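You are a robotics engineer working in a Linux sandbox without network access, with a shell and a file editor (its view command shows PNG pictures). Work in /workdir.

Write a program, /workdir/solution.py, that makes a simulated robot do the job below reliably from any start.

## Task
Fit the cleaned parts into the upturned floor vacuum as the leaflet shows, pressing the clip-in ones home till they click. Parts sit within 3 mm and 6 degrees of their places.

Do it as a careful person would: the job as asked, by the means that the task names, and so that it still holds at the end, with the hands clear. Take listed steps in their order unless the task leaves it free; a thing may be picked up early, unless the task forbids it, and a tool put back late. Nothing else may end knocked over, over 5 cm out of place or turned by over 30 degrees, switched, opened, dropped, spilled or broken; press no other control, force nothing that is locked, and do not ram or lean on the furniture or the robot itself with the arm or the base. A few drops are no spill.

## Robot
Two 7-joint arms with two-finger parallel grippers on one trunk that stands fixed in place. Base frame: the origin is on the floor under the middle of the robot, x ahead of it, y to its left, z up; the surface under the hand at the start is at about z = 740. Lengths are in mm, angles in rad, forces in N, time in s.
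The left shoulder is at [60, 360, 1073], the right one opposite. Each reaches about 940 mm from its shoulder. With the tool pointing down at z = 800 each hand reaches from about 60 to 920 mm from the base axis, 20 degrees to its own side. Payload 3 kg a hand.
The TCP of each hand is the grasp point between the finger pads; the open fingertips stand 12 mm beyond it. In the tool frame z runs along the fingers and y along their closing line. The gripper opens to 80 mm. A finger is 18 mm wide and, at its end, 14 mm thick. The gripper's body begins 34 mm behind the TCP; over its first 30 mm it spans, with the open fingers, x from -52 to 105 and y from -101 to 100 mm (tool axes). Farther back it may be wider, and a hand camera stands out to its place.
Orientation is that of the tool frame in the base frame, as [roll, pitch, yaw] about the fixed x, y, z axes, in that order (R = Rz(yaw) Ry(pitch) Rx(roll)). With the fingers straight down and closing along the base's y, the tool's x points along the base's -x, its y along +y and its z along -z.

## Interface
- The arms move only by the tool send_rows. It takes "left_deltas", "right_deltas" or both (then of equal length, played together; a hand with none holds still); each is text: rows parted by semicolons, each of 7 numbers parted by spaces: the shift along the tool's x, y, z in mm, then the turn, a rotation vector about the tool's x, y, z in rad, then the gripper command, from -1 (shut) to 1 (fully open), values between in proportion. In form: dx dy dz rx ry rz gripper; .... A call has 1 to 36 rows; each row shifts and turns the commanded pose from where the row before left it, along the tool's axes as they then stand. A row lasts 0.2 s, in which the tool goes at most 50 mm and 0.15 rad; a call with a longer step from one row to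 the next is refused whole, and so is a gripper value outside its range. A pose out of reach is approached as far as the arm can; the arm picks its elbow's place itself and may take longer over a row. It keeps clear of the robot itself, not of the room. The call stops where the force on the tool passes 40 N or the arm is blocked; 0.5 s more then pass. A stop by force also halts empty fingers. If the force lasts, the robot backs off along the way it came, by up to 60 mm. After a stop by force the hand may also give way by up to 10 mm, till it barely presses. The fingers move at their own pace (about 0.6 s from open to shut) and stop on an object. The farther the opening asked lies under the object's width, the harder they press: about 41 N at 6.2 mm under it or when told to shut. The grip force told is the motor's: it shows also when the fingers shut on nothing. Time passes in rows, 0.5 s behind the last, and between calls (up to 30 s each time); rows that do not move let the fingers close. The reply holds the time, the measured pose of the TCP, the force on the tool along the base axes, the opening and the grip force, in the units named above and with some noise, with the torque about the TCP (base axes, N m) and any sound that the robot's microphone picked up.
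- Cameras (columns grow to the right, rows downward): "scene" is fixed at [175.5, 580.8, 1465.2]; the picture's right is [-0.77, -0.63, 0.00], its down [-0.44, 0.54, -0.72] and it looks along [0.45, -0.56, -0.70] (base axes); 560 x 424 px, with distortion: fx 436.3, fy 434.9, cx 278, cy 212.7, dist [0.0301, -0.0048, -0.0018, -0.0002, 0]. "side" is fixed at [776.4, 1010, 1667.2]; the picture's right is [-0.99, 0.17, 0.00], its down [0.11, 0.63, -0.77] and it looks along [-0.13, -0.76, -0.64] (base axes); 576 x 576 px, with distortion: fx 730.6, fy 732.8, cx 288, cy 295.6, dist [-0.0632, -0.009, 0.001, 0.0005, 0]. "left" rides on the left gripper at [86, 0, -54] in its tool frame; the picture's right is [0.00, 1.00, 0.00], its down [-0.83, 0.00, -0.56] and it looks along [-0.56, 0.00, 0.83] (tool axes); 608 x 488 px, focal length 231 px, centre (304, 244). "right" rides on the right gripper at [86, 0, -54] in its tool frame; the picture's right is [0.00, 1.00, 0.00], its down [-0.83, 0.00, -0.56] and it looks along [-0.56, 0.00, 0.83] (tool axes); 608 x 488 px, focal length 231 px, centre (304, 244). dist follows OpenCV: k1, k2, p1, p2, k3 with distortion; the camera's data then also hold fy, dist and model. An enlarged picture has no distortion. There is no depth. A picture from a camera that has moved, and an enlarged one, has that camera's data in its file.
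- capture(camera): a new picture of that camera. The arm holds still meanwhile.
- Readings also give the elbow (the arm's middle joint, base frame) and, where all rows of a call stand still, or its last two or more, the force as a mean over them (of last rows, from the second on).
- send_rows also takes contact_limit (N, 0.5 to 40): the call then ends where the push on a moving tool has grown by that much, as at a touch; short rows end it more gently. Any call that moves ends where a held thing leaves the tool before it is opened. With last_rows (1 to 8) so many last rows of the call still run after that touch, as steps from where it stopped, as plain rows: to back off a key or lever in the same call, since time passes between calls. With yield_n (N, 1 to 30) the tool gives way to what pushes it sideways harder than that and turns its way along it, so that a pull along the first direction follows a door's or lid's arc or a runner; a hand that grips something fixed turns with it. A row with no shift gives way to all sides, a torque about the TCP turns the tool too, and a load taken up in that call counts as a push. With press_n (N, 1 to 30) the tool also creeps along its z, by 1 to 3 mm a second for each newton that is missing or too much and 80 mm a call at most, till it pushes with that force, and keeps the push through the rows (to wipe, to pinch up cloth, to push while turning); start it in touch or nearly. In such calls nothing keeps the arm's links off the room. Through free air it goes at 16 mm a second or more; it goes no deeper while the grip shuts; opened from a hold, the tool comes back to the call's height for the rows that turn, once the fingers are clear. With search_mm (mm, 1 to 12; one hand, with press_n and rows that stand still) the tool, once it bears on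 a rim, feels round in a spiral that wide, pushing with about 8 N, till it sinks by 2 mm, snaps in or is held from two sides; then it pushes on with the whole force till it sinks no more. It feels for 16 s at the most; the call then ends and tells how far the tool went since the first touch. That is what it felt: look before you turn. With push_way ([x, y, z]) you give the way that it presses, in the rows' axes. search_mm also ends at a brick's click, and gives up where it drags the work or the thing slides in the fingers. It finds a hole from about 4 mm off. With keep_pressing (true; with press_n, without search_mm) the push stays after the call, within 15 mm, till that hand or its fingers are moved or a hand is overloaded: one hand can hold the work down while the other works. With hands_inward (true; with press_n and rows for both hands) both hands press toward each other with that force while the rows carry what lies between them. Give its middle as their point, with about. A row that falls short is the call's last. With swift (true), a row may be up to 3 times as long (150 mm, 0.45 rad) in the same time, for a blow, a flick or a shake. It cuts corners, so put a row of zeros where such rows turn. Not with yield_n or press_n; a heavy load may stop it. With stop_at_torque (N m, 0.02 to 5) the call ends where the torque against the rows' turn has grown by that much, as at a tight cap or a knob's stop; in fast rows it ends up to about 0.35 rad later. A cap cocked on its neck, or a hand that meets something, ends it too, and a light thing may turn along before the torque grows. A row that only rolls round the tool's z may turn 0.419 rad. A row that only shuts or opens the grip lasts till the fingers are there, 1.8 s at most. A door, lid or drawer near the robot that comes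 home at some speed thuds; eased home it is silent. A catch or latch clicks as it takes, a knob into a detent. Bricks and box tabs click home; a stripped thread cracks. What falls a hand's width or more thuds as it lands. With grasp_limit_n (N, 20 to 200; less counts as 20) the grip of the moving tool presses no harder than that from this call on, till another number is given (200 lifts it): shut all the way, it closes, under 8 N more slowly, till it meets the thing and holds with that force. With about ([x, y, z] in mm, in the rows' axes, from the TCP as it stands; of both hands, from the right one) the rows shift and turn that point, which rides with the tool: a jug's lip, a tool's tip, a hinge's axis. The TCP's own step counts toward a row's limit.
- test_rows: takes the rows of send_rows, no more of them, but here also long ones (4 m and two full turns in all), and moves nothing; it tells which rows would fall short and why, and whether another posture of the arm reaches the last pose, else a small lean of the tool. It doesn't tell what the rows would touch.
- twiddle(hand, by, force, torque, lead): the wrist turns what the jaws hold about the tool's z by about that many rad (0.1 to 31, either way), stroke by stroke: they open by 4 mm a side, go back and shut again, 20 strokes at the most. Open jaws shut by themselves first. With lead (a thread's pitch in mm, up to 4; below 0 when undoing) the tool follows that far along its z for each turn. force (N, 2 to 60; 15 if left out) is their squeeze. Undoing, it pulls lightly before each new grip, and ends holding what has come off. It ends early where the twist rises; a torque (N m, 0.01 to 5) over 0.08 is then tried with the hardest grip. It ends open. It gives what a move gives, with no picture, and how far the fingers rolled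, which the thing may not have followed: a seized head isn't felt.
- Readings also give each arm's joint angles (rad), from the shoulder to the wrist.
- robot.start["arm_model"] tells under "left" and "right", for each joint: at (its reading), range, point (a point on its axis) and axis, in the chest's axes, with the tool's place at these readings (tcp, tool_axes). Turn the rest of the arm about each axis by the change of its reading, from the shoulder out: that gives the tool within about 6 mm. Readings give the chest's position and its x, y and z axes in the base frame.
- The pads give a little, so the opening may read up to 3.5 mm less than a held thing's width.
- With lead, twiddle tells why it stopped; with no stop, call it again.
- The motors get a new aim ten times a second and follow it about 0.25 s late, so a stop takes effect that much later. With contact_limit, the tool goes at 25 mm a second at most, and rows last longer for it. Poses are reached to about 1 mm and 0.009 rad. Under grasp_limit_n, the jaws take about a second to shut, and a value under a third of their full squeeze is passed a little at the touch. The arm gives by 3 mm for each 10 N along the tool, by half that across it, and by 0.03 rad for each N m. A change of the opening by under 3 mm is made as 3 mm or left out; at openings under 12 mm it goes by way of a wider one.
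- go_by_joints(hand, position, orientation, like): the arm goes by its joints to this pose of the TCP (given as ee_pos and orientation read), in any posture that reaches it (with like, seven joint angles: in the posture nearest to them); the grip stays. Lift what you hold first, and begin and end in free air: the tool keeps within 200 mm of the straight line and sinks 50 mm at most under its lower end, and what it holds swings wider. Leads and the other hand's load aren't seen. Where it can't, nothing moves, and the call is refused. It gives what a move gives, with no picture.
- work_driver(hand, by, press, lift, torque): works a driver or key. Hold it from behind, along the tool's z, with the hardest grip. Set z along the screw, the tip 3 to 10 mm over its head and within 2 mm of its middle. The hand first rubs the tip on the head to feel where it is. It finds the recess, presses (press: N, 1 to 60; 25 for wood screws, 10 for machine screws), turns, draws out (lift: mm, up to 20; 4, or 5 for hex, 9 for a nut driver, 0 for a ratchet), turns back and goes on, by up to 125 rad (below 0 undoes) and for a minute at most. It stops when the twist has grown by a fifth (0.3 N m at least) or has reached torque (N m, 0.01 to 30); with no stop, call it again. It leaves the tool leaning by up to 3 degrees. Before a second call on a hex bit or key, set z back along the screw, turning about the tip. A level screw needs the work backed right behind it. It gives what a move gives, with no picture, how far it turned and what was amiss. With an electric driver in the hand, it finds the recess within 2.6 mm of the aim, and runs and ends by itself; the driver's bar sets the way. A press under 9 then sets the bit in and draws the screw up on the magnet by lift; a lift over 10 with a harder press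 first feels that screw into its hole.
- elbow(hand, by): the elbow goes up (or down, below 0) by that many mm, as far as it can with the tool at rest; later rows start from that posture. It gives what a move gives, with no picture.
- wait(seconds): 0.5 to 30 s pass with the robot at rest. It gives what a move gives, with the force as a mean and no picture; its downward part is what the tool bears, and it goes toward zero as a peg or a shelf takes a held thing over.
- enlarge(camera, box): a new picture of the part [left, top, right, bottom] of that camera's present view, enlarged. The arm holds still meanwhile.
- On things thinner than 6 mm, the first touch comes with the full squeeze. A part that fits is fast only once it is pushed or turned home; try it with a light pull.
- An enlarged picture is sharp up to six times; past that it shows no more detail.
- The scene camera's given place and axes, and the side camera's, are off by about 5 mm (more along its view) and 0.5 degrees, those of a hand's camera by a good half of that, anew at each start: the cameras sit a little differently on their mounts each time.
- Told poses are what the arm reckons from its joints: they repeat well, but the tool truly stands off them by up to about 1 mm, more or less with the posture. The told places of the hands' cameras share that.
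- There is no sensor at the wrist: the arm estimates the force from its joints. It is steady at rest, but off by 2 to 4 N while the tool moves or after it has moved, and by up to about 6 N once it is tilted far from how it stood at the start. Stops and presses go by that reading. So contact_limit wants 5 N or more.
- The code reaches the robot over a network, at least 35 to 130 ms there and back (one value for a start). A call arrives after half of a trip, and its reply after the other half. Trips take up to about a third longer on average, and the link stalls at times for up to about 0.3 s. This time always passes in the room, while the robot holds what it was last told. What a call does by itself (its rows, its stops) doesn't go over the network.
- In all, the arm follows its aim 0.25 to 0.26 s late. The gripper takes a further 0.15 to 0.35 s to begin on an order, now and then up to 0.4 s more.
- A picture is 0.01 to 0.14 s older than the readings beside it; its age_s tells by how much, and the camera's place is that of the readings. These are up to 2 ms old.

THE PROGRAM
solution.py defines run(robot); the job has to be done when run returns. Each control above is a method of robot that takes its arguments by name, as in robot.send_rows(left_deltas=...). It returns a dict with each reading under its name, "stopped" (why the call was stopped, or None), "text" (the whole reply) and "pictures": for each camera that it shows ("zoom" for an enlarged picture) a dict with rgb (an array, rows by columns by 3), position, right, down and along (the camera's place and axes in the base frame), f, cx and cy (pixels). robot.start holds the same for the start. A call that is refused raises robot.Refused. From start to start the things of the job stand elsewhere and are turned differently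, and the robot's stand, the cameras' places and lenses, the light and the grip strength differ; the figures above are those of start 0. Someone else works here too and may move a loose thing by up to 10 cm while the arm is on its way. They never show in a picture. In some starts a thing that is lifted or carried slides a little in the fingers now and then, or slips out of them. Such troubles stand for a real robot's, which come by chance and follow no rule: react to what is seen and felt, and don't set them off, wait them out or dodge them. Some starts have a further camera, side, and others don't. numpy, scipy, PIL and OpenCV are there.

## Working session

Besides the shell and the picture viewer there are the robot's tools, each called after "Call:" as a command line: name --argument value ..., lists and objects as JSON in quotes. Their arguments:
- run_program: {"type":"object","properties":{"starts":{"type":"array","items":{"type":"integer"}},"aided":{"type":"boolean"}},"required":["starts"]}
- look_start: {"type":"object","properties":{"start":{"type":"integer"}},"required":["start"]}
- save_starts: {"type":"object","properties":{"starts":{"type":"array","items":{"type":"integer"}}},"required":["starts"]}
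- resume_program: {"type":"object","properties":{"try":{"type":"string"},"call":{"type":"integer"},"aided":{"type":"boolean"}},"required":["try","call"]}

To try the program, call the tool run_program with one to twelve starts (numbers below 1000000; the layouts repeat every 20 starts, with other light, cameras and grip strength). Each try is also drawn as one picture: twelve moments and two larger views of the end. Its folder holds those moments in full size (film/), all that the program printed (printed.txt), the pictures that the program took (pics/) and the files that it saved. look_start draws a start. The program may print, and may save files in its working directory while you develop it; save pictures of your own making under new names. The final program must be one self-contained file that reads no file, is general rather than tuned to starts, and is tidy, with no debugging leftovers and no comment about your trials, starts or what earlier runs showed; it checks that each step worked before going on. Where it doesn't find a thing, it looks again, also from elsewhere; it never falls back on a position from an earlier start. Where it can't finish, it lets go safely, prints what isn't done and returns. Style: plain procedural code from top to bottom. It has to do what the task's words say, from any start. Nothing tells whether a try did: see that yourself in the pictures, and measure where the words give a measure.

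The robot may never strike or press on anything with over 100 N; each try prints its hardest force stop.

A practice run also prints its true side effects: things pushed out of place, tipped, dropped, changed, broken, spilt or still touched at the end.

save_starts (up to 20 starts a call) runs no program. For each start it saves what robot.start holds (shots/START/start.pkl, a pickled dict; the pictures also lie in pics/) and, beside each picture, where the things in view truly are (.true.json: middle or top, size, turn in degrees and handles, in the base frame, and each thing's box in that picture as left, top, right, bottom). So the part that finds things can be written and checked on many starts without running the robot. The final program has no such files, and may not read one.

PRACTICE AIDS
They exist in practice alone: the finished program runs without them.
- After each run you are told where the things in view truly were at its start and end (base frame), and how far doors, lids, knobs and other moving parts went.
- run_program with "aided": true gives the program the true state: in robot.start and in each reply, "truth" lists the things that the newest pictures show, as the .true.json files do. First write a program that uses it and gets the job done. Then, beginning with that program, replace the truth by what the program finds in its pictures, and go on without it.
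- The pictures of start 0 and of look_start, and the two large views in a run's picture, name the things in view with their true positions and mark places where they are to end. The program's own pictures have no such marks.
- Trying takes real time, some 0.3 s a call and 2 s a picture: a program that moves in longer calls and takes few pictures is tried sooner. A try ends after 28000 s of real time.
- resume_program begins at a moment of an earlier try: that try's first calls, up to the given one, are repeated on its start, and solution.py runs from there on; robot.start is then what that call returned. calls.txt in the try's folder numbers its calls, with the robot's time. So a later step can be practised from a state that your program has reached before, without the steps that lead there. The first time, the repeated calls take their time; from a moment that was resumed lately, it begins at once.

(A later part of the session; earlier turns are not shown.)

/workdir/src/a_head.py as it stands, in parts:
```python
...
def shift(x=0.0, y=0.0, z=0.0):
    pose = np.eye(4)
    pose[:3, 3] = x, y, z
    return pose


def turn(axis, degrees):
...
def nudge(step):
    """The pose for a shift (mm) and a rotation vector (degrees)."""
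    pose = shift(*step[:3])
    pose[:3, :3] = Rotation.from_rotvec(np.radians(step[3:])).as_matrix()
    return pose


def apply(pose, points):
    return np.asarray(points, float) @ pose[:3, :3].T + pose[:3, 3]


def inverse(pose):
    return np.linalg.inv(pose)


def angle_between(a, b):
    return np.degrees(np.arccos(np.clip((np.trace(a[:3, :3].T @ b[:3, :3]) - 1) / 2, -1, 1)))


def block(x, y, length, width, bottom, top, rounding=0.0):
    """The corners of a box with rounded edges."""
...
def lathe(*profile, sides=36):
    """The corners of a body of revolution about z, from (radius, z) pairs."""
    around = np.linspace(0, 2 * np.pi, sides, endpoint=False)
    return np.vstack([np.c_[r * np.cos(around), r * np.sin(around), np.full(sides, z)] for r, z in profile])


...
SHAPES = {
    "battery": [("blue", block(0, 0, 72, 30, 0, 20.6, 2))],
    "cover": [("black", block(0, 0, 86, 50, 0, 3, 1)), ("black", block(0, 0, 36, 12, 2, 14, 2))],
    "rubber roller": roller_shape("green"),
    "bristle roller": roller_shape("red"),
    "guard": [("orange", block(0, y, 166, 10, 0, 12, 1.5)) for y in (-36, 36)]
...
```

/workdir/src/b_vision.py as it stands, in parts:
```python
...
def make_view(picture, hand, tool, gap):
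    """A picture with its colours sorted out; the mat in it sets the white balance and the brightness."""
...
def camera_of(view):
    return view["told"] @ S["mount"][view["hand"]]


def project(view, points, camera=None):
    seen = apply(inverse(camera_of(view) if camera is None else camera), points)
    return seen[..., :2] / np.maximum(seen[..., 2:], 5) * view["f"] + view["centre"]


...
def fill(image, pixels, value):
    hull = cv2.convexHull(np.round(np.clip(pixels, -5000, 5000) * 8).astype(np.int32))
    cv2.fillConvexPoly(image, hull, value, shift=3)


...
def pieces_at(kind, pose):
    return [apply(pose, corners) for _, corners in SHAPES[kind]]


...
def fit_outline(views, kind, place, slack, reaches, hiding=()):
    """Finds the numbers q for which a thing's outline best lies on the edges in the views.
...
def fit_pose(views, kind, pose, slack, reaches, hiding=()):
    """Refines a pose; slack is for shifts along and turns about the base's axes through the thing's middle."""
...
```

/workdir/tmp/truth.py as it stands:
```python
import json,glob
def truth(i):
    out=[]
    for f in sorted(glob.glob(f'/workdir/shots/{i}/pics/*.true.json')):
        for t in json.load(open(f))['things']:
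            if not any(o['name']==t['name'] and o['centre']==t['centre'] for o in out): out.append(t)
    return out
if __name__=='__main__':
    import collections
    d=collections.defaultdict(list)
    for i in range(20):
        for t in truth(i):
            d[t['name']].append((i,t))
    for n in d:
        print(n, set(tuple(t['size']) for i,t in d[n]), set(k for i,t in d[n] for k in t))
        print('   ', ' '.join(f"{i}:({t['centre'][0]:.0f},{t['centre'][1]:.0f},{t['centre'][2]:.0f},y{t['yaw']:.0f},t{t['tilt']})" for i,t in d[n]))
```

```bash
cd /workdir && cat >> src/a_head.py <<'EOF'

CHASSIS_RADIUS, DECK_HEIGHT = 135, 58
POCKETS = [(-104, 8, 31.4, 77.4, 0), (104, 8, 31.4, 77.4, 0), (0, 85, 119.8, 51.8, 0), (0, 8, 167.7, 83.7, 0),
           (0, 8, 148, 62, -3), (0, -64, 87.7, 51.7, 0), (0, -64, 73.8, 31.9, -3)]

# The leaflet's order: the part, where it sits in the chassis or the cup, and how many turns of it look alike.
STEPS = [("battery", "chassis", (0, -64, -24.5), 2),
         ("cover", "chassis", (0, -64, -3), 2),
         ("rubber roller", "chassis", (0, 24.25, -27), 2),
         ("bristle roller", "chassis", (0, -8.25, -27), 2),
         ("guard", "chassis", (0, 8, -3), 2),
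         ("cup", "chassis", (0, 85, -35.5), 1),
         ("filter", "cup", (35.8, 0, 2.4), 2),
         ("lid", "cup", (0, 0, 40), 2),
         ("wheel", "chassis", (-104, 8, -34), 2),
         ("wheel", "chassis", (104, 8, -34), 2),
         ("caster", "chassis", (0, -113, -13), 24),
         ("brush", "chassis", (-82, -78, 0), 3),
         ("brush", "chassis", (82, -78, 0), 3)]

HANDS = ("left", "right")
DOWN = turn("y", 180)
S = {}
EOF
cat > src/d_move.py <<'EOF'


# ---------------------------------------------------------------- the arms

def call(control, **arguments):
    reply = getattr(S["robot"], control)(**arguments)
    if "left_ee_pos" in reply and control != "test_rows":
        S["now"] = reply
    trace(control, arguments, reply)  #DEV
    return reply


def tool_of(hand):
    pose = shift(*S["now"][hand + "_ee_pos"])
    pose[:3, :3] = Rotation.from_euler("xyz", S["now"][hand + "_orientation"]).as_matrix()
    return pose


def gap_of(hand):
    return S["now"][hand + "_finger_gap"]


def unit(vector):
    return vector / (np.linalg.norm(vector) + 1e-9)


def heading(vector):
    return np.degrees(np.arctan2(vector[1], vector[0]))


def wrapped(degrees, middle=0.0):
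    return (degrees - middle + 180) % 360 - 180 + middle


def raised(pose, height):
    return shift(z=height) @ pose


def posture(hand, pose):
    """Estimates how the arm stands at a tool pose: points on its axis, the tool's unwound yaw, and the strain."""
    shoulder, axis = S["shoulder"][hand], pose[:3, 2]
    flange = pose[:3, 3] - 207 * axis
    forearm = radial = unit((flange - shoulder) * [1, 1, 0])
    for _ in range(4):
        out = unit(forearm - (forearm @ axis) * axis)
        wrist = flange - 88 * out
        span = np.linalg.norm(wrist - shoulder)
        way = (wrist - shoulder) / span
        slant = np.arccos(np.clip((span ** 2 + 393 ** 2 - 327 ** 2) / (2 * span * 393), -1, 1)) + 0.21
        forearm = np.cos(slant) * way - np.sin(slant) * unit([0, 0, 1] - way[2] * way)
    middle = -45 if hand == "left" else 45
    roll = wrapped(np.degrees(np.arctan2(-pose[:3, 1] @ out, -pose[:3, 0] @ out)), middle)
    bend = np.degrees(np.arccos(np.clip(forearm @ axis, -1, 1))) * np.sign(out @ radial)
    margins = np.array([(712 - span) / 50, (span - 225) / 90, (158 - abs(roll - middle)) / 30, (bend - 12) / 20])
    strain = np.sum(np.clip(1 - margins, 0, None) ** 2) * 3 if margins.min() > 0 else np.inf
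    yaw = wrapped(heading(pose[:3, 1]) - 90, heading(out) + roll)
    return np.array([flange, wrist, wrist - 90 * forearm, wrist - 180 * forearm]), yaw, strain


def between(hand, start, goal, step=45.0, sweep=7.5):
    """Poses from start to goal in even steps, turning the way round that the wrist allows."""
    first, last = posture(hand, start)[1], posture(hand, goal)[1]
    if angle_between(start, goal) < 20:
        last = wrapped(last, first)
    lean = turn("z", -first)[:3, :3] @ start[:3, :3]
    tilt = Rotation.from_matrix(lean.T @ turn("z", -last)[:3, :3] @ goal[:3, :3]).as_rotvec()
    way = goal[:3, 3] - start[:3, 3]
    count = int(max(np.linalg.norm(way) / step, (abs(last - first) + np.degrees(np.linalg.norm(tilt))) / sweep)) + 1
    poses = []
    for share in np.arange(1, count + 1) / count:
        pose = shift(*(start[:3, 3] + share * way)) @ turn("z", first + share * (last - first))
        pose[:3, :3] = pose[:3, :3] @ lean @ Rotation.from_rotvec(share * tilt).as_matrix()
        poses.append(pose)
    return poses


def rows_along(hand, goals, step=45.0, sweep=7.5):
    poses = [tool_of(hand)]
    for goal in goals:
        poses += between(hand, poses[-1], goal, step, sweep)
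    moves = [inverse(a) @ b for a, b in zip(poses, poses[1:])]
    return [np.r_[move[:3, 3], Rotation.from_matrix(move[:3, :3]).as_rotvec()] for move in moves]


def deltas(hand, rows):
    grip = S["opening"][hand] / 40 - 1
    return {hand + "_deltas": ";".join(" ".join(f"{value:.5f}" for value in (*row, grip)) for row in rows)}


def in_reach(hand, goals):
    try:
        reply = call("test_rows", **deltas(hand, rows_along(hand, goals, 400, 50)))
    except S["robot"].Refused:
        return False
    return "fall short" not in reply["text"]


def move(hand, *goals, step=45.0, **options):
    """Goes through the goals in straight lines. Returns why it stopped early, or None."""
    rows = rows_along(hand, goals, step) + [np.zeros(6)]
    for first in range(0, len(rows), 36):
        stopped = call("send_rows", **deltas(hand, rows[first:first + 36]), **options)["stopped"]
        if stopped:
            return stopped
    return None


def set_opening(hand, opening):
    S["opening"][hand] = float(np.clip(opening, 0, 80))
    call("send_rows", **deltas(hand, [np.zeros(6)] * 3))


def look(hand, points=None):
    """A view from the hand's camera, enlarged to the given points where that makes it sharper."""
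    tool, box = tool_of(hand), None
    if points is not None:
        pixels = project(S["lens"][hand], points, tool @ S["lens"][hand]["on_tool"] @ S["mount"][hand])
        size = np.array(S["lens"][hand]["rgb"].shape[1::-1])
        low, high = np.clip(pixels.min(axis=0), 0, size), np.clip(pixels.max(axis=0), 0, size)
        half = size / 2 * np.clip(np.max((high - low + 12) / size), 1 / 6, 1)
        middle = np.clip((low + high) / 2, half, size - half)
        if half[0] < 0.45 * size[0]:
            box = [int(round(value)) for value in (*(middle - half), *(middle + half))]
    picture = call("enlarge", camera=hand, box=box)["pictures"]["zoom"] if box else call("capture", camera=hand)["pictures"][hand]
    record(picture, hand, tool, gap_of(hand))  #DEV
    return make_view(picture, hand, tool, gap_of(hand))
EOF
cat > src/e_plan.py <<'EOF'


# ---------------------------------------------------------------- room for the hand

CELL, MAP_CORNER, MAP_CELLS = 2.0, np.array([100.0, -760.0]), (530, 760)


def skin(x, y, z, step):
    """Points all over the faces of the box with the given ranges."""
    axes = [np.linspace(low, high, int((high - low) / step) + 2) for low, high in (x, y, z)]
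    points = np.stack(np.meshgrid(*axes), axis=-1).reshape(-1, 3)
    return points[np.any((points == points.min(axis=0)) | (points == points.max(axis=0)), axis=1)]


FINGER = np.vstack([skin((-9, 9), (0, 14), (-8, 12), 4), skin((-10, 10), (0, 21), (-20, -8), 5),
                    skin((-12, 12), (0, 28), (-34, -20), 5)])
HAND_BODY = np.vstack([skin((-21, 21), (-104, 104), (-112, -34), 11), skin((-52, -28), (-16, 16), (-86, -48), 11),
                       skin((-44, 44), (-98, 44), (-160, -112), 14), skin((28, 73), (-8, 8), (-104, -74), 12),
                       apply(shift(91, 0, -70) @ turn("y", -34), skin((-13, 13), (-13, 13), (-12, 12), 9))])
ARM_LINK = lathe((1, -65), (33, -56), (56, -33), (65, 0), sides=16)


def cells_of(points):
    return (points[..., :2] - MAP_CORNER) / CELL


def disc(radius):
    return cv2.getStructuringElement(cv2.MORPH_ELLIPSE, (2 * int(round(radius / CELL)) + 1,) * 2)


def chassis_pieces():
    posts = [block(x, -78, 8, 8, 0, 8) for x in (-82, 82)]
    return [apply(S["chassis"], piece) for piece in [lathe((CHASSIS_RADIUS, -DECK_HEIGHT), (CHASSIS_RADIUS, 0))] + posts]


def pose_of(thing):
    return S["chassis"] @ thing["seat"] if "seat" in thing else thing["pose"]


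def height_maps(without=None):
    """The height of all that stands on the table, widened a little for the fingers and more for the rest."""
    known = np.full(MAP_CELLS, S["table"], np.float32)
    pieces = chassis_pieces() + [piece for thing in S["things"] if thing is not without
                                 for piece in pieces_at(thing["kind"], pose_of(thing))]
    for piece in sorted(pieces, key=lambda corners: corners[:, 2].max()):
        fill(known, cells_of(piece)[:, ::-1], float(piece[:, 2].max()))
    heights = np.maximum(known, S["table"] + S["clutter"])
    return {name: cv2.dilate(heights, disc(radius)) for name, radius in (("fingers", 2), ("body", 6), ("ease", 16))}


def headroom(heights, points):
    cells = np.clip(np.round(cells_of(points)).astype(int), 0, np.array(MAP_CELLS) - 1)
    return float(np.min(points[:, 2] - heights[cells[:, 0], cells[:, 1]]))


def finger_points(pose, opening):
    one = FINGER + [0, opening / 2, 0]
    return apply(pose, np.vstack([one, one * [1, -1, 1]]))


def body_points(pose, joints):
    return np.vstack([apply(pose, HAND_BODY)] + [ARM_LINK + joint for joint in joints])


def routes(hand, start, goal, maps, load=None):
    """Ways to the goal, the best first: up just as far as things demand, across, and down."""
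    middle = (start[:3, 3] + goal[:3, 3]) / 2
    inward = unit((S["shoulder"][hand] - middle) * [1, 1, 0])
    found = []
    for detour in (0, 70, 150, -100):
        level = [raised(pose, -pose[2, 3]) for pose in (start, goal)]
        poses = [level[0]] + between(hand, *level, 20, 8)
        bulge = np.minimum(1, 3 * np.minimum(np.linspace(0, 1, len(poses)), np.linspace(1, 0, len(poses))))
        poses = [shift(*(detour * share * inward)) @ pose for pose, share in zip(poses, bulge)]
        height = min(start[2, 3], goal[2, 3])
        for pose in poses:
            pose = raised(pose, height)
            points = [body_points(pose, posture(hand, pose)[0]), finger_points(pose, S["opening"][hand])]
            points += [] if load is None else [apply(pose, load)]
            height += max(0, 14 - headroom(maps["body"], np.vstack(points)))
        third = len(poses) // 3
        corners = [raised(pose, height) for pose in (poses[0], poses[third], poses[-1 - third], poses[-1])]
        strain = max(min(posture(hand, raised(pose, height))[2], 100) for pose in poses)
        found.append((height + abs(detour) / 4 + 3 * strain, corners + [goal]))
    return [way for _, way in sorted(found, key=lambda entry: entry[0])]


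# ---------------------------------------------------------------- choosing grasps

def from_above(x, y, tips, closing, width, cost=0.0, pitches=(0, -15, 15, 30)):
    """Grasps of a standing part, with the fingertips reaching down to the height `tips`."""
    grasps = []
    for flip in (0, 180):
        for pitch in pitches:
            sine, cosine = np.sin(np.radians(pitch)), np.cos(np.radians(pitch))
            pose = (shift(x, y, tips) @ turn("z", closing + flip) @ shift(7 * sine, 0, 12 * cosine + 9 * abs(sine))
                    @ turn("y", pitch) @ DOWN)
            grasps.append({"pose": pose, "width": width, "cost": cost + abs(pitch) / 10})
    return grasps


def from_the_side(x, z, width):
    """Grasps that close along a part's y and lean between its top and the side that is up while it lies."""
    return [{"pose": shift(-x, 0, z) @ turn("y", -lean) @ turn("z", flip) @ DOWN, "width": width, "cost": 0.0}
            for lean in (32, 39, 45, 51, 58, 90) for flip in (0, 180)]


def along_length(tips, width, offsets, y=0.0):
    return [grasp for x in offsets for grasp in from_above(x, y, tips, 0, width, abs(x) / 8)]


GRASPS = {
    "battery": along_length(11, 30, (0, -14, 14)) + from_above(0, 0, 11, 90, 72, 3),
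    "cover": from_above(0, 0, 5, 0, 12) + from_above(0, 0, 5, 90, 36, 1),
    "rubber roller": along_length(9.5, 26, (0, -18, 18)),
    "bristle roller": along_length(9.5, 26, (0, -18, 18)),
    "guard": along_length(4, 10, (0, -10, 10), -36) + along_length(4, 10, (0, -10, 10), 36),
    "cup": along_length(32, 50, (0, -18, 18)) + from_above(13.6, 0, 30, 90, 2.6, 4),
    "filter": from_above(0, 0, 25, 0, 42) + from_above(0, 0, 25, 90, 39),
    "lid": along_length(4.5, 50, (0, -16, 16)),
    "wheel": from_above(0, 0, 38, 90, 17) + from_the_side(4, 21, 76)
    + [{"pose": shift(-4, 0, 30.3) @ turn("y", -90) @ turn("z", flip) @ DOWN, "width": 60.6, "cost": 2.0} for flip in (90, 270)],
    "brush": [dict(grasp, pose=turn("z", arm) @ grasp["pose"]) for arm in (0, 120, 240)
              for grasp in from_above(5, 0, 3.5, 0, 24)],
    "caster": from_the_side(4, 26, 24),
}
# How far a part may slide down into its place once it is let go.
MOST_FALL = {"battery": 17, "cover": 2, "rubber roller": 21, "bristle roller": 21, "guard": 3, "cup": 8, "filter": 20,
             "lid": 2, "wheel": 2, "brush": 2, "caster": 5}


def opening_for(grasp, spare):
    return min(grasp["width"] + 2 * spare, 80)


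def grasp_cost(hand, kind, grasp, pose, maps, seated):
    """How awkward it is to hold a part so at this pose, and by how much the hand has to stop short of a seat."""
    tool = pose @ grasp["pose"]
    if tool[2, 2] > -0.5 or abs(tool[2, 1]) > 0.2:
        return np.inf, 0.0
    fingers = finger_points(tool, opening_for(grasp, 3 if seated else 5))
    short = max(0.0, 1 - headroom(maps["fingers"], fingers))
    if short > (MOST_FALL[kind] if seated else 0):
        return np.inf, 0.0
    tool = raised(tool, short)
    joints, _, strain = posture(hand, tool)
    body = body_points(tool, joints)
    if strain == np.inf or headroom(maps["body"], body) < 4:
        return np.inf, 0.0
    crowding = np.clip(12 - headroom(maps["ease"], body), 0, 12) / 4
    crowding += 0 if seated else 2 * (headroom(maps["body"], fingers) < 1)
    return strain + crowding + grasp["cost"] / 2 + short / 5, short


def resting_poses(kind):
    """How a part can rest on the table, with its middle over the origin."""
    poses = []
    for lean in [np.eye(4)] * (kind != "caster") + [turn("y", 90)] * (kind in ("wheel", "caster")):
        corners = np.vstack(pieces_at(kind, lean))
        middle = (corners.min(axis=0) + corners.max(axis=0)) / 2 if lean[2, 2] < 0.5 else np.zeros(3)
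        poses.append(shift(-middle[0], -middle[1], -corners[:, 2].min()) @ lean)
    return poses


def free_spots(maps, near):
    """Roomy places on the mat, the handiest first."""
    room = cv2.distanceTransform((maps["fingers"] < S["table"] + 3).astype(np.uint8), cv2.DIST_L2, 5) * CELL
    inland = cv2.distanceTransform(S["mat"], cv2.DIST_L2, 5) * CELL
    places = np.stack(np.indices(MAP_CELLS), axis=-1) * CELL + MAP_CORNER
    reach = np.min([abs(np.linalg.norm(places - S["shoulder"][hand][:2], axis=2) - 520) for hand in HANDS], axis=0)
    score = np.minimum(room, 150) - np.clip(reach - 60, 0, None) / 2 - np.linalg.norm(places - near[:2], axis=2) / 10
    score[(inland < 65) | (room < 45)] = -np.inf
    spots = []
    while len(spots) < 5 and score.max() > -np.inf:
        spots.append(places.reshape(-1, 2)[np.argmax(score)])
        score[np.linalg.norm(places - spots[-1], axis=2) < 90] = -np.inf
    return spots


def transfers(thing, seats, maps, stopovers):
    """Yields the first moves of the ways that bring a part to one of its seats, the easiest first."""
    kind = thing["kind"]
    holds = [(hand, grasp) for hand in HANDS for grasp in GRASPS[kind]]
    stops = []
    for spot in free_spots(maps, thing["pose"][:3, 3]) if stopovers else []:
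        for rest in resting_poses(kind):
            for yaw in range(0, 360, 30):
                stop = shift(*spot, S["table"]) @ turn("z", yaw) @ rest
                if headroom(maps["body"], apply(stop, outline_points(kind))) > -2:
                    stops.append(stop)
    poses = [thing["pose"]] + seats + stops
    table = np.array([[grasp_cost(hand, kind, grasp, pose, maps, 1 <= index <= len(seats)) for hand, grasp in holds]
                      for index, pose in enumerate(poses)])
    cost, short = table[..., 0], table[..., 1]
    legs = np.min(cost[:, None] + cost[None], axis=2) + 10
    onward = np.array([np.inf] + [0.0] * len(seats) + [np.inf] * len(stops))
    for _ in range(3):
        onward[1:] = np.minimum(onward, np.min(legs + onward, axis=1))[1:]
    total = cost[0] + cost + onward[:, None] + [0.5 * (hand != S["active"]) for hand, _ in holds]
    for flat in np.argsort(total, axis=None)[:60]:
        index, hold = divmod(flat, len(holds))
        if total[index, hold] < np.inf:
            yield {"hand": holds[hold][0], "grasp": holds[hold][1], "goal": poses[index], "short": short[index, hold],
                   "seated": index <= len(seats), "cost": total[index, hold]}


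def outline_points(kind):
    """Points all over the boxes round a part's pieces."""
    return np.vstack([skin(*zip(corners.min(axis=0), corners.max(axis=0)), 8) for _, corners in SHAPES[kind]])
EOF
cat > dev/hooks.py <<'EOF'


# ---------------------------------------------------------------- DEV hooks
import pickle as _pickle, time as _time, re as _re, json as _json
_REC=[]; _N=[0]; _T0=_time.time()
def note(*a):
    print(f"[{_N[0]} t{S['now']['time_s']:.0f}]", *[(np.round(x,1).tolist() if isinstance(x,np.ndarray) else round(float(x),2) if isinstance(x,(float,np.floating)) else x) for x in a], flush=True)
def six(T):
    return np.r_[T[:3,3], np.degrees(Rotation.from_matrix(T[:3,:3]).as_rotvec())]
_STD=('stopped','text','time_s','chest position','chest axes','pictures','truth')
def trace(control, arguments, reply):
    _N[0]+=1
    extra={k:v for k,v in reply.items() if k not in _STD and not _re.match(r'(left|right)_(ee_pos|orientation|ft_force|ft_torque|finger_gap|grasp_force|joint angles|elbow)$',k)}
    if control in('capture','enlarge'): 
        if 'truth' in reply: S['truth']=reply['truth']
        return
    opts={k:v for k,v in arguments.items() if not k.endswith('_deltas')}
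    hand=[h for h in HANDS if h+'_deltas' in arguments]
    if control=='test_rows':
        if 'fall short' in reply['text']: note('   test_rows:',reply['text'][:230].replace('\n',' | '))
        return
    if reply.get('stopped') or extra or 'press_n' in opts:
        h=hand[0] if hand else S['active']
        note('   ',control,opts,'stop:',reply.get('stopped'),extra,'p',np.array(reply[h+'_ee_pos']),'F',np.array(reply[h+'_ft_force']),'gap',reply[h+'_finger_gap'])
def record(picture, hand, tool, gap):
    ok,buf=cv2.imencode('.png',picture['rgb'])
    _REC.append(dict({k:v for k,v in picture.items() if k!='rgb'},png=buf,hand=hand,tool=tool,gap=gap,call=_N[0],truth=S.get('truth'),
        state=_pickle.dumps({k:S.get(k) for k in ('mount','balance','chassis','table','things')})))
def dump():
    _pickle.dump(_REC,open('views.pkl','wb'))
    _pickle.dump({k:v for k,v in S.items() if k not in('robot','lens','now','views')},open('state.pkl','wb'))
    note('real seconds',_time.time()-_T0)
NAMES={'battery pack':'battery','battery cover':'cover','rubber roller':'rubber roller','bristle roller':'bristle roller','brush guard':'guard','dust cup':'cup','pleated filter':'filter','dust cup lid':'lid','wheel unit':'wheel','corner brush':'brush','ball caster':'caster','floor vacuum chassis':'chassis'}
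MID={'battery':(0,0,10.3),'cover':(0,0,7),'rubber roller':(0,0,14),'bristle roller':(0,0,14),'guard':(0,0,6),'cup':(0,0,22),'filter':(0,0,17.5),'lid':(0,0,6.5),'wheel':(0,0,30),'brush':(8.5,0,8),'caster':(0,0,17.5),'chassis':(0,0,33-58)}
def tposes(T):
    return [(NAMES[t['name']],shift(*t['centre'])@turn('z',t['yaw'])@turn('y',t['tilt'])@shift(*(-np.array(MID[NAMES[t['name']]])))) for t in T if t['name'] in NAMES]
EOF
cat > dev/build.py <<'EOF'
import sys,glob,re
final='final' in sys.argv
parts=[open(f).read() for f in sorted(glob.glob('/workdir/src/*.py'))]
text=''.join(parts)
if final:
    text=''.join(l for l in text.splitlines(True) if '#DEV' not in l)
else:
    text+=open('/workdir/dev/hooks.py').read()
    for a in sys.argv[1:]: text+='\n'+open(a).read()
open('/workdir/solution.py','w').write(text)
compile(text,'solution.py','exec'); print(len(text.splitlines()),'lines')
EOF
cat runs/007_start0/printed.txt | head -40; head -c 1500 runs/007_start0/calls.txt
```

```text
{'stopped': None, 'text': 'left hand would fall short: row 1, 2, 3, 4 (row 1: the arm is stretched; short by 366.0 mm and 0.0 rad; another posture of the arm reaches the last pose)', 'left hand would fall short': 'row 1, 2, 3, 4 (row 1: the arm is stretched; short by 366.0 mm and 0.0 rad; another posture of the arm reaches the last pose)', 'pictures': {}}
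{'stopped': None, 'text': 'every row is in reach', 'every row is in reach': '', 'pictures': {}}
[480.  379.6 999.3] [-3.14, 0.002, 3.141]
zero [480.2 379.8 999.3] [3.141, 0.0, 3.141]
zero [480.2 379.7 999.3] [3.141, 0.0, 3.141]
zero [480.2 379.7 999.3] [3.141, 0.0, 3.141]
again [ 480.3  379.9 1000.6] [3.141, 0.0, -3.14]
again [480.1 380.2 999.7] [3.141, 0.0, -3.14]
again [480.1 380.1 999.7] [3.141, 0.0, -3.14]
small [480.1 380.1 999.7] [-3.141, 0.0, 3.133]
small [ 479.1  379.5 1000.1] [-3.141, 0.0, 3.133]
small [ 478.8  380.1 1000.1] [-3.141, 0.0, 3.133]
small [ 478.8  380.1 1000.1] [-3.141, 0.0, 3.133]
5.737467527389526
1 0.1 s test_rows
2 0.2 s test_rows
3 2.2 s send_rows
4 3.3 s send_rows
5 4.3 s send_rows
6 5.3 s send_rows
7 6.2 s send_rows
8 7.0 s send_rows
9 7.8 s send_rows
10 8.6 s send_rows
11 9.5 s send_rows
12 10.3 s send_rows
13 11.1 s send_rows
14 12.3 s send_rows
```

```bash
cd /workdir && ls -la src dev && wc -l src/*.py dev/hooks.py dev/build.py && tail -5 src/e_plan.py && tail -25 src/a_head.py
```

```text
dev:
total 68
drwxr-xr-x 2 agent agent 4096 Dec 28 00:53 .
drwxr-xr-x 9 agent agent 4096 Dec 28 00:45 ..
-rw-r--r-- 1 agent agent 2021 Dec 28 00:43 base.py
-rw-r--r-- 1 agent agent  441 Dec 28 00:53 build.py
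-rw-r--r-- 1 agent agent 1963 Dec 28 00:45 colstat.py
-rw-r--r-- 1 agent agent 3522 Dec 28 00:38 fit0.py
-rw-r--r-- 1 agent agent 1311 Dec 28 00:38 fit_ch.py
-rw-r--r-- 1 agent agent 5417 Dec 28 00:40 fit_parts.py
-rw-r--r-- 1 agent agent 2709 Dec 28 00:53 hooks.py
-rw-r--r-- 1 agent agent  572 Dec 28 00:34 mont.py
-rw-r--r-- 1 agent agent 1194 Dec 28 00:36 rect.py
-rw-r--r-- 1 agent agent 1223 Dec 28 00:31 s1.py
-rw-r--r-- 1 agent agent  790 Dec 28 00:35 s2.py
-rw-r--r-- 1 agent agent  982 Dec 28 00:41 s3.py
-rw-r--r-- 1 agent agent 1427 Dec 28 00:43 s4.py
-rw-r--r-- 1 agent agent  895 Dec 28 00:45 tp.py

src:
total 48
drwxr-xr-x 2 agent agent  4096 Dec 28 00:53 .
drwxr-xr-x 9 agent agent  4096 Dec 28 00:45 ..
-rw-r--r-- 1 agent agent  4849 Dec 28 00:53 a_head.py
-rw-r--r-- 1 agent agent 11797 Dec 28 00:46 b_vision.py
-rw-r--r-- 1 agent agent  5237 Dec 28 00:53 d_move.py
-rw-r--r-- 1 agent agent 10520 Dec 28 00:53 e_plan.py
  118 src/a_head.py
  234 src/b_vision.py
  126 src/d_move.py
  209 src/e_plan.py
   36 dev/hooks.py
   11 dev/build.py
  734 total


def outline_points(kind):
    """Points all over the boxes round a part's pieces."""
    return np.vstack([skin(*zip(corners.min(axis=0), corners.max(axis=0)), 8) for _, corners in SHAPES[kind]])
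               ("black", lathe((8.9, 26), (7.8, 30.3), (4.5, 33.7), (0.1, 34.9)))],
}

CHASSIS_RADIUS, DECK_HEIGHT = 135, 58
POCKETS = [(-104, 8, 31.4, 77.4, 0), (104, 8, 31.4, 77.4, 0), (0, 85, 119.8, 51.8, 0), (0, 8, 167.7, 83.7, 0),
           (0, 8, 148, 62, -3), (0, -64, 87.7, 51.7, 0), (0, -64, 73.8, 31.9, -3)]

# The leaflet's order: the part, where it sits in the chassis or the cup, and how many turns of it look alike.
STEPS = [("battery", "chassis", (0, -64, -24.5), 2),
         ("cover", "chassis", (0, -64, -3), 2),
         ("rubber roller", "chassis", (0, 24.25, -27), 2),
         ("bristle roller", "chassis", (0, -8.25, -27), 2),
         ("guard", "chassis", (0, 8, -3), 2),
         ("cup", "chassis", (0, 85, -35.5), 1),
         ("filter", "cup", (35.8, 0, 2.4), 2),
         ("lid", "cup", (0, 0, 40), 2),
         ("wheel", "chassis", (-104, 8, -34), 2),
         ("wheel", "chassis", (104, 8, -34), 2),
         ("caster", "chassis", (0, -113, -13), 24),
         ("brush", "chassis", (-82, -78, 0), 3),
         ("brush", "chassis", (82, -78, 0), 3)]

HANDS = ("left", "right")
DOWN = turn("y", 180)
S = {}
```

```bash
cd /workdir
cat > src/f_job.py <<'EOF'


# ---------------------------------------------------------------- the job

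# How far above its seat a part begins to enter it.
ENTRY = {"battery": 21.5, "cover": 3, "rubber roller": 24, "bristle roller": 24, "guard": 3, "cup": 35.5, "filter": 41.6,
         "lid": 4, "wheel": 34, "brush": 8, "caster": 13}
TOUCH = 8


def travel(hand, goal, maps=None, load=None):
    """Takes the hand to a pose over the things on the table. Returns whether it got there."""
    for way in routes(hand, tool_of(hand), goal, maps or height_maps(), load):
        if in_reach(hand, way):
            return not move(hand, *way) and np.linalg.norm(tool_of(hand)[:3, 3] - goal[:3, 3]) < 25
    return False


def park(hand):
    side = 1 if hand == "left" else -1
    return travel(hand, shift(*(S["shoulder"][hand] + [270, side * 200, 50])) @ DOWN)


def use(hand):
    if S["active"] not in (hand, None):
        park(S["active"])
    S["active"] = hand


def viewpoint(hand, target, distance, yaw, slant):
    """The tool's pose at which its camera looks at a point from the given distance, slant degrees off the vertical."""
    camera = shift(*target) @ turn("z", yaw) @ turn("y", -slant) @ shift(z=distance) @ turn("x", 180) @ turn("z", 90)
    return camera @ inverse(S["lens"][hand]["on_tool"])


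def rim_points():
    return apply(S["chassis"], lathe((CHASSIS_RADIUS + 8, 0)))


def calibrate(hand):
    """Finds how the camera truly sits on the hand, from views of the chassis from several sides."""
    use(hand)
    centre, views = S["chassis"][:3, 3], []
    azimuth = heading(centre - S["shoulder"][hand])
    for swing, slant, distance in ((0, 48, 300), (-55, 36, 320), (0, 16, 310), (55, 36, 320)):
        if travel(hand, viewpoint(hand, centre, distance, azimuth + swing, slant)):
            views.append(look(hand, rim_points()))
    chassis, mount = S["chassis"], S["mount"][hand]
    q, support = fit_outline(views, "chassis", lambda q, view: (chassis @ nudge(q[:6]), view["told"] @ mount @ nudge(q[6:])),
                             [8, 8, 5, .2, .2, 4, 3, 3, 3, .4, .4, .4], (7, 5, 3, 2, 1.2, 1))
    S["chassis"], S["mount"][hand] = chassis @ nudge(q[:6]), mount @ nudge(q[6:])
    S["table"] = S["chassis"][2, 3] - DECK_HEIGHT
    note("calibrated", hand, len(views), q, support, six(S["chassis"]))  #DEV


def others(thing):
    return [piece for other in S["things"] if other is not thing for piece in pieces_at(other["kind"], pose_of(other))]


def pick(thing, hand, grasp):
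    """Takes hold of a part. Returns its pose in the tool's frame, or None."""
    kind = thing["kind"]
    set_opening(hand, opening_for(grasp, 5))
    if not travel(hand, raised(thing["pose"] @ grasp["pose"], 70)):
        return None
    view = look(hand, np.vstack(pieces_at(kind, thing["pose"])))
    before = thing["pose"]  #DEV
    thing["pose"], support = fit_pose([view], kind, thing["pose"], [6, 6, 0.3, .01, .01, 6], (5, 3, 2, 1.2, 1))
    note("last look", kind, thing["pose"][:3, 3] - before[:3, 3], angle_between(before, thing["pose"]), support)  #DEV
    tool = thing["pose"] @ grasp["pose"]
    move(hand, raised(tool, 45))
    for height in (24, 0):
        if move(hand, raised(tool, height), contact_limit=TOUCH):
            move(hand, raised(tool, 70))
            return None
    set_opening(hand, 0)
    call("send_rows", **deltas(hand, [np.zeros(6)] * 2))
    off = inverse(tool) @ tool_of(hand)
    note("gripped", kind, gap_of(hand), S["now"][hand + "_grasp_force"], six(off))  #DEV
    held = inverse(grasp["pose"] @ shift(off[0, 3], 0, off[2, 3]))
    look(hand, np.vstack(pieces_at(kind, thing["pose"])))  #DEV
    move(hand, raised(tool, 25))
    return held


def fit_held(view, kind, held):
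    middle = np.vstack(pieces_at(kind, held)).mean(axis=0)
    q, support = fit_outline([view], kind, lambda q, view: (view["tool"] @ nudge(q) @ held, camera_of(view)),
                             [3, 0.5, 1, 0.7, 4, 0.7], (4, 2.5, 1.5, 1))
    note("held", kind, q, support)  #DEV
    return nudge(q) @ held, support


def put(thing, plan, held):
    hand, kind, goal = plan["hand"], thing["kind"], plan["goal"]
    entry = ENTRY[kind] if plan["seated"] else 0
    load = apply(held, outline_points(kind))
    travel(hand, raised(goal @ inverse(held), entry + 24), height_maps(thing), load)
    view = look(hand)
    close = look(hand, np.vstack(pieces_at(kind, tool_of(hand) @ held)))
    seen, support = fit_held(close, kind, held)
    held = seen
    if plan["seated"]:
        seat = inverse(S["chassis"]) @ goal
        before = S["chassis"]  #DEV
        S["chassis"], support = fit_pose([view], "chassis", S["chassis"], [3, 3, 1, .2, .2, 1], (3, 2, 1.2, 1),
                                         others(thing) + pieces_at(kind, tool_of(hand) @ held))
        note("chassis", six(inverse(before) @ S["chassis"]), support)  #DEV
        goal = S["chassis"] @ seat
    tool = goal @ inverse(held)
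    for height in (entry + 12, entry + 3):
        move(hand, raised(tool, height))
        note("stage", six(inverse(raised(tool, height)) @ tool_of(hand)))  #DEV
    stopped = move(hand, raised(tool, plan["short"] - 0.5), contact_limit=TOUCH)
    note("down", kind, "short", plan["short"], stopped, (tool_of(hand) @ held)[:3, 3] - goal[:3, 3], np.array(S["now"][hand + "_ft_force"]))  #DEV
    look(hand)  #DEV
    set_opening(hand, opening_for(plan["grasp"], 3))
    move(hand, raised(tool_of(hand), 50))
    if plan["seated"]:
        thing["seat"] = seat
    else:
        thing["pose"] = goal
    check(thing, hand)


def check(thing, hand):
    view = look(hand, np.vstack(pieces_at(thing["kind"], pose_of(thing))))
    pose, support = fit_pose([view], thing["kind"], pose_of(thing), [2, 2, 5, 3, 3, 3], (4, 3, 2, 1.2, 1))
    note("check", thing["kind"], six(inverse(pose_of(thing)) @ pose), support)  #DEV


def press(thing, hand):
    kind = thing["kind"]
    top = max(corners[:, 2].max() for _, corners in SHAPES[kind])
    if "roller" in kind:
        top = 25
    yaw = min((90, 270) if kind == "wheel" else (0, 180), key=lambda a: angle_between(pose_of(thing) @ turn("z", a) @ DOWN, tool_of(hand)))
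    tool = pose_of(thing) @ shift(z=top + 12) @ turn("z", yaw) @ DOWN
    set_opening(hand, 58 if kind == "guard" else 0)
    travel(hand, raised(tool, 30))
    move(hand, raised(tool, 15))
    move(hand, raised(tool, -2), contact_limit=6)
    note("touch", kind, tool_of(hand)[:3, 3] - tool[:3, 3])  #DEV
    for force in (8, 18, 30):
        call("send_rows", **deltas(hand, [np.zeros(6)] * 8), press_n=force)
        note("pressed", kind, force, tool_of(hand)[:3, 3] - tool[:3, 3])  #DEV
    move(hand, raised(tool, 50))
    check(thing, hand)


def seats_of(step):
    _, base, place, turns = step
    frame = S["chassis"] if base == "chassis" else next(pose_of(thing) for thing in S["things"] if thing["kind"] == base)
    return [frame @ shift(*place) @ turn("z", 360 * k / turns) for k in range(turns)]


def do_step(step):
    for _ in range(3):
        thing = next(thing for thing in S["things"] if thing["kind"] == step[0] and "seat" not in thing)
        maps = height_maps(thing)
        plan = next(transfers(thing, seats_of(step), maps, False), None) or next(transfers(thing, seats_of(step), maps, True), None)
        if plan is None:
            note("NO PLAN", step[0])  #DEV
            return
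        note("=====", step[0], plan["hand"], six(plan["grasp"]["pose"] @ DOWN), plan["goal"][:3, 3], plan["seated"], plan["short"], plan["cost"])  #DEV
        use(plan["hand"])
        held = pick(thing, plan["hand"], plan["grasp"])
        if held is None:
            continue
        put(thing, plan, held)
        if plan["seated"]:
            press(thing, plan["hand"])
            return


def set_up(robot):
    S.clear()
    S.update(robot=robot, now=robot.start, opening=dict.fromkeys(HANDS, 80.0), active=None, balance={}, things=[],
             mount=dict.fromkeys(HANDS, np.eye(4)), lens={}, shoulder={})
    for hand in HANDS:
        joint = robot.start["arm_model"][hand]["point"][1]
        S["shoulder"][hand] = np.array(robot.start["chest position"]) + joint @ np.array(robot.start["chest axes"])
        S["lens"][hand] = make_view(robot.start["pictures"][hand], hand, tool_of(hand), gap_of(hand))
        S["lens"][hand]["on_tool"] = inverse(tool_of(hand)) @ S["lens"][hand]["told"]


def run(robot):
    set_up(robot)
    try:
        survey()
        for step in STEPS:
            do_step(step)
        park(S["active"])
    finally:
        dump()
EOF
cat > dev/truth_survey.py <<'EOF'
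def survey():
    T=tposes(S['robot'].start['truth'])
    S['chassis']=[p for k,p in T if k=='chassis'][0]; S['table']=740.
    S['things']=[dict(kind=k,pose=p) for k,p in T if k!='chassis']
    P=np.stack(np.indices(MAP_CELLS),-1)*CELL+MAP_CORNER; c=S['chassis'][:3,3]
    S['clutter']=(np.clip((P[...,0]-c[0]-200)*1.37,0,265)*(abs(P[...,1]-c[1])<230)).astype(np.float32)
    for t in S['robot'].start['truth']:
        if t['name'] not in NAMES: S['clutter'][np.linalg.norm(P-t['centre'][:2],axis=2)<max(t['size'][:2])*.65]=t['foot_top_z'][1]-740
    S['mat']=((abs(P[...,1]-c[1])<350)&(P[...,0]>370)&(P[...,0]<900)).astype(np.uint8)
    park('right'); calibrate('left'); calibrate('right')
EOF
python3 dev/build.py dev/truth_survey.py && cat > tmp/t1.py <<'EOF'
import pickle,time
exec(open('/workdir/solution.py').read())
class R:
    start=pickle.load(open('/workdir/shots/0/start.pkl','rb'))
    class Refused(Exception): pass
import sys; sys.path.insert(0,'/workdir/tmp')
from truth import truth
R.start['truth']=truth(0)
set_up(R)
print(S['shoulder'],six(S['lens']['left']['on_tool']))
for h in HANDS: print(posture(h,tool_of(h)))
park=lambda h:0; calibrate=lambda h:0
survey()
print(np.round(viewpoint('left',[600,0,798],300,0,34.2),2))
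for step in STEPS:
    t=time.time()
    thing = next(thing for thing in S["things"] if thing["kind"] == step[0] and "seat" not in thing)
    for _ in range(3):
        maps = height_maps(thing)
        plan = next(transfers(thing, seats_of(step), maps, False), None) or next(transfers(thing, seats_of(step), maps, True), None)
        if plan is None: print('NO PLAN',step); break
        note(step[0], plan["hand"], six(plan["grasp"]["pose"] @ DOWN), plan["goal"][:3, 3], plan["seated"], plan["short"], plan["cost"],time.time()-t)
        if plan['seated']: thing['seat']=inverse(S['chassis'])@plan['goal']; break
        thing['pose']=plan['goal']
t=time.time(); w=routes('left',tool_of('left'),shift(600,0,860)@DOWN,height_maps()); print(time.time()-t,[p[:3,3].round() for p in w[0]])
EOF
python3 tmp/t1.py
```

```text
929 lines
{'left': array([  59.856,  359.824, 1073.   ]), 'right': array([  60.144, -360.176, 1073.   ])} [ 86.00052799  -0.23096874 -54.10014639 -26.70426995 -26.82730723
  87.0800137 ]
(array([[ 562.90019539,  129.37732087, 1294.99996365],
       [ 482.90365562,  166.04546961, 1295.02177064],
       [ 409.28635058,  199.76614621, 1334.30800689],
       [ 335.66904555,  233.4868228 , 1373.59424314]]), np.float64(0.09125232892152368), np.float64(0.0))
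(array([[ 566.49947494, -317.32967874, 1218.99973747],
       [ 478.80512415, -324.65775341, 1218.98784395],
       [ 408.42629338, -330.62853149, 1274.76570673],
       [ 338.04746261, -336.59930958, 1330.54356951]]), np.float64(-0.09125232892150947), np.float64(0.0))
[[ 3.7000e-01 -0.0000e+00  9.3000e-01  4.4997e+02]
 [ 0.0000e+00 -1.0000e+00 -0.0000e+00 -3.3000e-01]
 [ 9.3000e-01  0.0000e+00 -3.7000e-01  9.4624e+02]
 [ 0.0000e+00  0.0000e+00  0.0000e+00  1.0000e+00]]
[0 t0] battery right [0.0, 0.0, 23.0, 0.0, -0.0, 180.0] [586.0, -19.2, 773.5] True 14.5 3.42 0.1
[0 t0] cover right [0.0, 0.0, 17.0, 0.0, -0.0, 180.0] [586.0, -19.2, 795.0] True 0.0 0.51 0.06
NO PLAN ('rubber roller', 'chassis', (0, 24.25, -27), 2)
[0 t0] bristle roller left [-1.8, 0.0, 23.4, 0.0, -15.0, 0.0] [641.8, -17.3, 771.0] True 18.5 5.86 0.08
[0 t0] guard left [0.0, 36.0, 16.0, 0.0, -0.0, 0.0] [658.0, -16.7, 795.0] True 0.0 0.5 0.14
[0 t0] cup right [13.6, 0.0, 42.0, 0.0, -0.0, 90.0] [734.9, -14.0, 762.5] True 6.5 7.26 0.05
[0 t0] filter right [0.0, 0.0, 37.0, -0.0, -0.0, -90.0] [736.2, -49.8, 764.9] True 17.6 6.72 0.05
[0 t0] lid left [0.0, 0.0, 16.5, 0.0, -0.0, 0.0] [734.9, -14.0, 802.5] True 1.0 1.35 0.07
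NO PLAN ('wheel', 'chassis', (-104, 8, -34), 2)
NO PLAN ('wheel', 'chassis', (104, 8, -34), 2)
[0 t0] caster right [-4.0, 0.0, 26.0, 0.0, -51.0, 0.0] [537.1, -20.9, 785.0] True 2.55 1.3 0.21
[0 t0] brush right [3.2, 0.0, 17.4, -23.5, 0.0, 178.5] [569.2, 62.2, 798.0] True 0.0 2.72 0.09
[0 t0] brush right [5.0, 0.0, 15.5, 0.0, -0.0, 180.0] [574.9, -101.7, 798.0] True 0.0 1.83 0.07
0.02459573745727539 [array([563., 130., 860.]), array([574.,  92., 860.]), array([589.,  37., 860.]), array([600.,   0., 860.]), array([600.,   0., 860.])]
```

```bash
cd /workdir && python3 - <<'EOF'
import re
p='src/f_job.py'; s=open(p).read()
s=s.replace('turn("x", 180) @ turn("z", 90)','turn("x", 180) @ turn("z", -90)')
open(p,'w').write(s)
p='src/e_plan.py'; s=open(p).read()
s=s.replace('''GRASPS = {
''','''ROLLER_GRASPS = along_length(9.5, 26, (0, -18, 18)) + [
    grasp for x in (-69.5, 69.5) for tips in (16, 20) for grasp in from_above(x, 0, tips, 0, 28, tips / 2 - 2, (0,))]
GRASPS = {
''').replace('''"rubber roller": along_length(9.5, 26, (0, -18, 18)),
    "bristle roller": along_length(9.5, 26, (0, -18, 18)),''','''"rubber roller": ROLLER_GRASPS,
    "bristle roller": ROLLER_GRASPS,''').replace('"lid": 2, "wheel": 2,','"lid": 2, "wheel": 9,')
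open(p,'w').write(s)
EOF
python3 dev/build.py dev/truth_survey.py && python3 tmp/t1.py | tail -22
```

```text
931 lines
(array([[ 566.49947494, -317.32967874, 1218.99973747],
       [ 478.80512415, -324.65775341, 1218.98784395],
       [ 408.42629338, -330.62853149, 1274.76570673],
       [ 338.04746261, -336.59930958, 1330.54356951]]), np.float64(-0.09125232892150947), np.float64(0.0))
[[-1.0000e+00 -0.0000e+00  0.0000e+00  5.1740e+02]
 [-0.0000e+00  1.0000e+00  0.0000e+00  3.3000e-01]
 [-0.0000e+00  0.0000e+00 -1.0000e+00  9.9207e+02]
 [ 0.0000e+00  0.0000e+00  0.0000e+00  1.0000e+00]]
[0 t0] battery right [0.0, 0.0, 23.0, 0.0, -0.0, 180.0] [586.0, -19.2, 773.5] True 14.5 3.42 0.08
[0 t0] cover right [0.0, 0.0, 17.0, 0.0, -0.0, 180.0] [586.0, -19.2, 795.0] True 0.0 0.51 0.05
[0 t0] rubber roller left [69.5, 0.0, 28.0, 0.0, -0.0, 0.0] [674.2, -16.2, 771.0] True 12.0 11.4 0.08
[0 t0] bristle roller left [-1.8, 0.0, 23.4, 0.0, -15.0, 0.0] [641.8, -17.3, 771.0] True 18.5 5.86 0.08
[0 t0] guard left [0.0, 36.0, 16.0, 0.0, -0.0, 0.0] [658.0, -16.7, 795.0] True 0.0 0.5 0.12
[0 t0] cup right [13.6, 0.0, 42.0, 0.0, -0.0, 90.0] [734.9, -14.0, 762.5] True 6.5 7.26 0.05
[0 t0] filter right [0.0, 0.0, 37.0, -0.0, -0.0, -90.0] [736.2, -49.8, 764.9] True 17.6 6.72 0.05
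[0 t0] lid left [0.0, 0.0, 16.5, 0.0, -0.0, 0.0] [734.9, -14.0, 802.5] True 1.0 1.35 0.06
NO PLAN ('wheel', 'chassis', (-104, 8, -34), 2)
NO PLAN ('wheel', 'chassis', (104, 8, -34), 2)
[0 t0] caster right [-4.0, 0.0, 26.0, 0.0, -51.0, 0.0] [537.1, -20.9, 785.0] True 2.55 1.3 0.18
[0 t0] brush right [3.2, 0.0, 17.4, -23.5, 0.0, 178.5] [569.2, 62.2, 798.0] True 0.0 2.72 0.08
[0 t0] brush right [5.0, 0.0, 15.5, 0.0, -0.0, 180.0] [574.9, -101.7, 798.0] True 0.0 1.83 0.08
0.029654979705810547 [array([563., 130., 860.]), array([574.,  92., 860.]), array([589.,  37., 860.]), array([600.,   0., 860.]), array([600.,   0., 860.])]
```

```bash
cd /workdir && cat >> tmp/t1.py <<'EOF'
thing=[t for t in S['things'] if t['kind']=='wheel'][0]; maps=height_maps(thing)
print(free_spots(maps,thing['pose'][:3,3]))
for h in HANDS:
    print([round(grasp_cost(h,'wheel',g,thing['pose'],maps,False)[0],1) for g in GRASPS['wheel']])
    print([round(grasp_cost(h,'wheel',g,seats_of(STEPS[8])[0],maps,True)[0],1) for g in GRASPS['wheel']])
    print([round(grasp_cost(h,'wheel',g,shift(550,250,740)@turn('z',60),maps,False)[0],1) for g in GRASPS['wheel']])
EOF
python3 tmp/t1.py | tail -7 | sed 's/np.float64//g'
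```

```text
[array([502., 232.]), array([588., 262.]), array([436., 170.]), array([ 460., -244.]), array([436.,  80.])]
[inf, inf, inf, inf, inf, inf, inf, inf, inf, inf, inf, inf, inf, inf, (3.0), inf, (1.0), (1.2), (2.6), (3.0), (3.3), (3.3)]
[(1.2), (3.0), (2.0), (2.9), (1.2), (2.0), (3.0), (5.0), inf, inf, inf, inf, inf, inf, inf, inf, inf, inf, inf, inf, inf, inf]
[(3.0), (1.9), inf, inf, (1.0), inf, (0.8), (1.5), inf, (0.0), inf, (0.0), inf, (0.0), inf, (1.8), inf, inf, inf, inf, inf, inf]
[inf, inf, inf, inf, inf, inf, inf, inf, inf, inf, inf, inf, inf, inf, (3.7), inf, (1.2), (1.2), (0.0), (0.0), (1.0), (2.6)]
[(1.2), (2.0), (4.1), inf, (1.2), (4.1), (2.0), (3.4), inf, inf, inf, inf, inf, inf, inf, inf, inf, inf, inf, inf, inf, inf]
[(1.6), (3.4), (2.0), (2.8), (1.6), (2.4), (3.4), inf, inf, inf, inf, inf, inf, inf, inf, inf, inf, inf, inf, inf, inf, inf]
```

```bash
cd /workdir && python3 - <<'EOF'
p='src/e_plan.py'; s=open(p).read()
s=s.replace('(32, 39, 45, 51, 58, 90)','(33, 37, 45, 53, 57, 90)').replace('from_the_side(4, 21, 76)','from_the_side(8, 24, 76)').replace('from_the_side(4, 26, 24)','from_the_side(5.5, 26, 24)')
s=s.replace('skin((-13, 13), (-13, 13), (-12, 12), 9)','skin((-14, 14), (-13, 13), (-13, 13), 9)')
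open(p,'w').write(s)
EOF
python3 dev/build.py dev/truth_survey.py && python3 tmp/t1.py | tail -16 | sed 's/np.float64//g' | cut -c1-200
```

```text
931 lines
[0 t0] wheel left [-8.0, 0.0, 24.0, -80.3, -0.0, 161.1] [436.0, 170.0, 740.0] False 0.0 15.12 1.5
[0 t0] wheel right [0.0, 0.0, 50.0, -0.0, -0.0, -90.0] [654.4, 87.2, 764.0] True 6.0 1.7 1.55
[0 t0] wheel left [-8.0, 0.0, 24.0, -0.0, -90.0, -0.0] [702.8, 241.8, 755.0] False 0.0 23.07 1.48
[0 t0] wheel left [-8.0, 0.0, 24.0, -85.9, -0.0, 158.2] [462.0, 200.0, 740.0] False 0.0 13.07 3.25
[0 t0] wheel right [0.0, 0.0, 50.0, 0.0, -0.0, 90.0] [661.6, -120.7, 764.0] True 6.0 1.7 3.3
[0 t0] caster right [-5.5, 0.0, 26.0, 0.0, -45.0, 0.0] [537.1, -20.9, 785.0] True 2.85 1.91 0.23
[0 t0] brush right [3.2, 0.0, 17.4, -23.5, 0.0, 178.5] [569.2, 62.2, 798.0] True 0.0 2.72 0.11
[0 t0] brush right [5.0, 0.0, 15.5, 0.0, -0.0, 180.0] [574.9, -101.7, 798.0] True 0.0 1.83 0.1
0.0392918586730957 [array([563., 130., 860.]), array([574.,  92., 860.]), array([589.,  37., 860.]), array([600.,   0., 860.]), array([600.,   0., 860.])]
[array([502., 232.]), array([588., 262.]), array([436., 170.]), array([678., 268.]), array([ 460., -244.])]
[(2.8), inf, (0.8), (1.5), (3.1), (1.0), inf, inf, (0.0), (0.0), (1.1), (0.0), inf, (0.0), inf, (0.2), inf, (1.4), inf, inf, inf, inf]
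[(1.2), (3.0), (2.0), (2.9), (1.2), (2.0), (3.0), (5.0), inf, inf, inf, inf, inf, inf, inf, inf, inf, inf, inf, inf, inf, inf]
[(3.0), (1.9), inf, inf, (1.0), inf, (0.8), (1.5), inf, (0.0), inf, (0.0), inf, (0.0), inf, (3.0), inf, (3.0), inf, inf, inf, inf]
[(0.0), (2.6), (0.8), (1.5), (0.0), (0.8), (0.8), (1.5), (2.3), (1.9), inf, inf, inf, inf, inf, inf, inf, inf, inf, inf, inf, inf]
[(1.2), (2.0), (4.1), inf, (1.2), (4.1), (2.0), (3.4), inf, inf, inf, inf, inf, inf, inf, inf, inf, inf, inf, inf, inf, inf]
[(1.6), (3.4), (2.0), (2.8), (1.6), (2.4), (3.4), inf, (2.2), (2.2), inf, inf, inf, inf, inf, inf, inf, inf, inf, inf, inf, inf]
```

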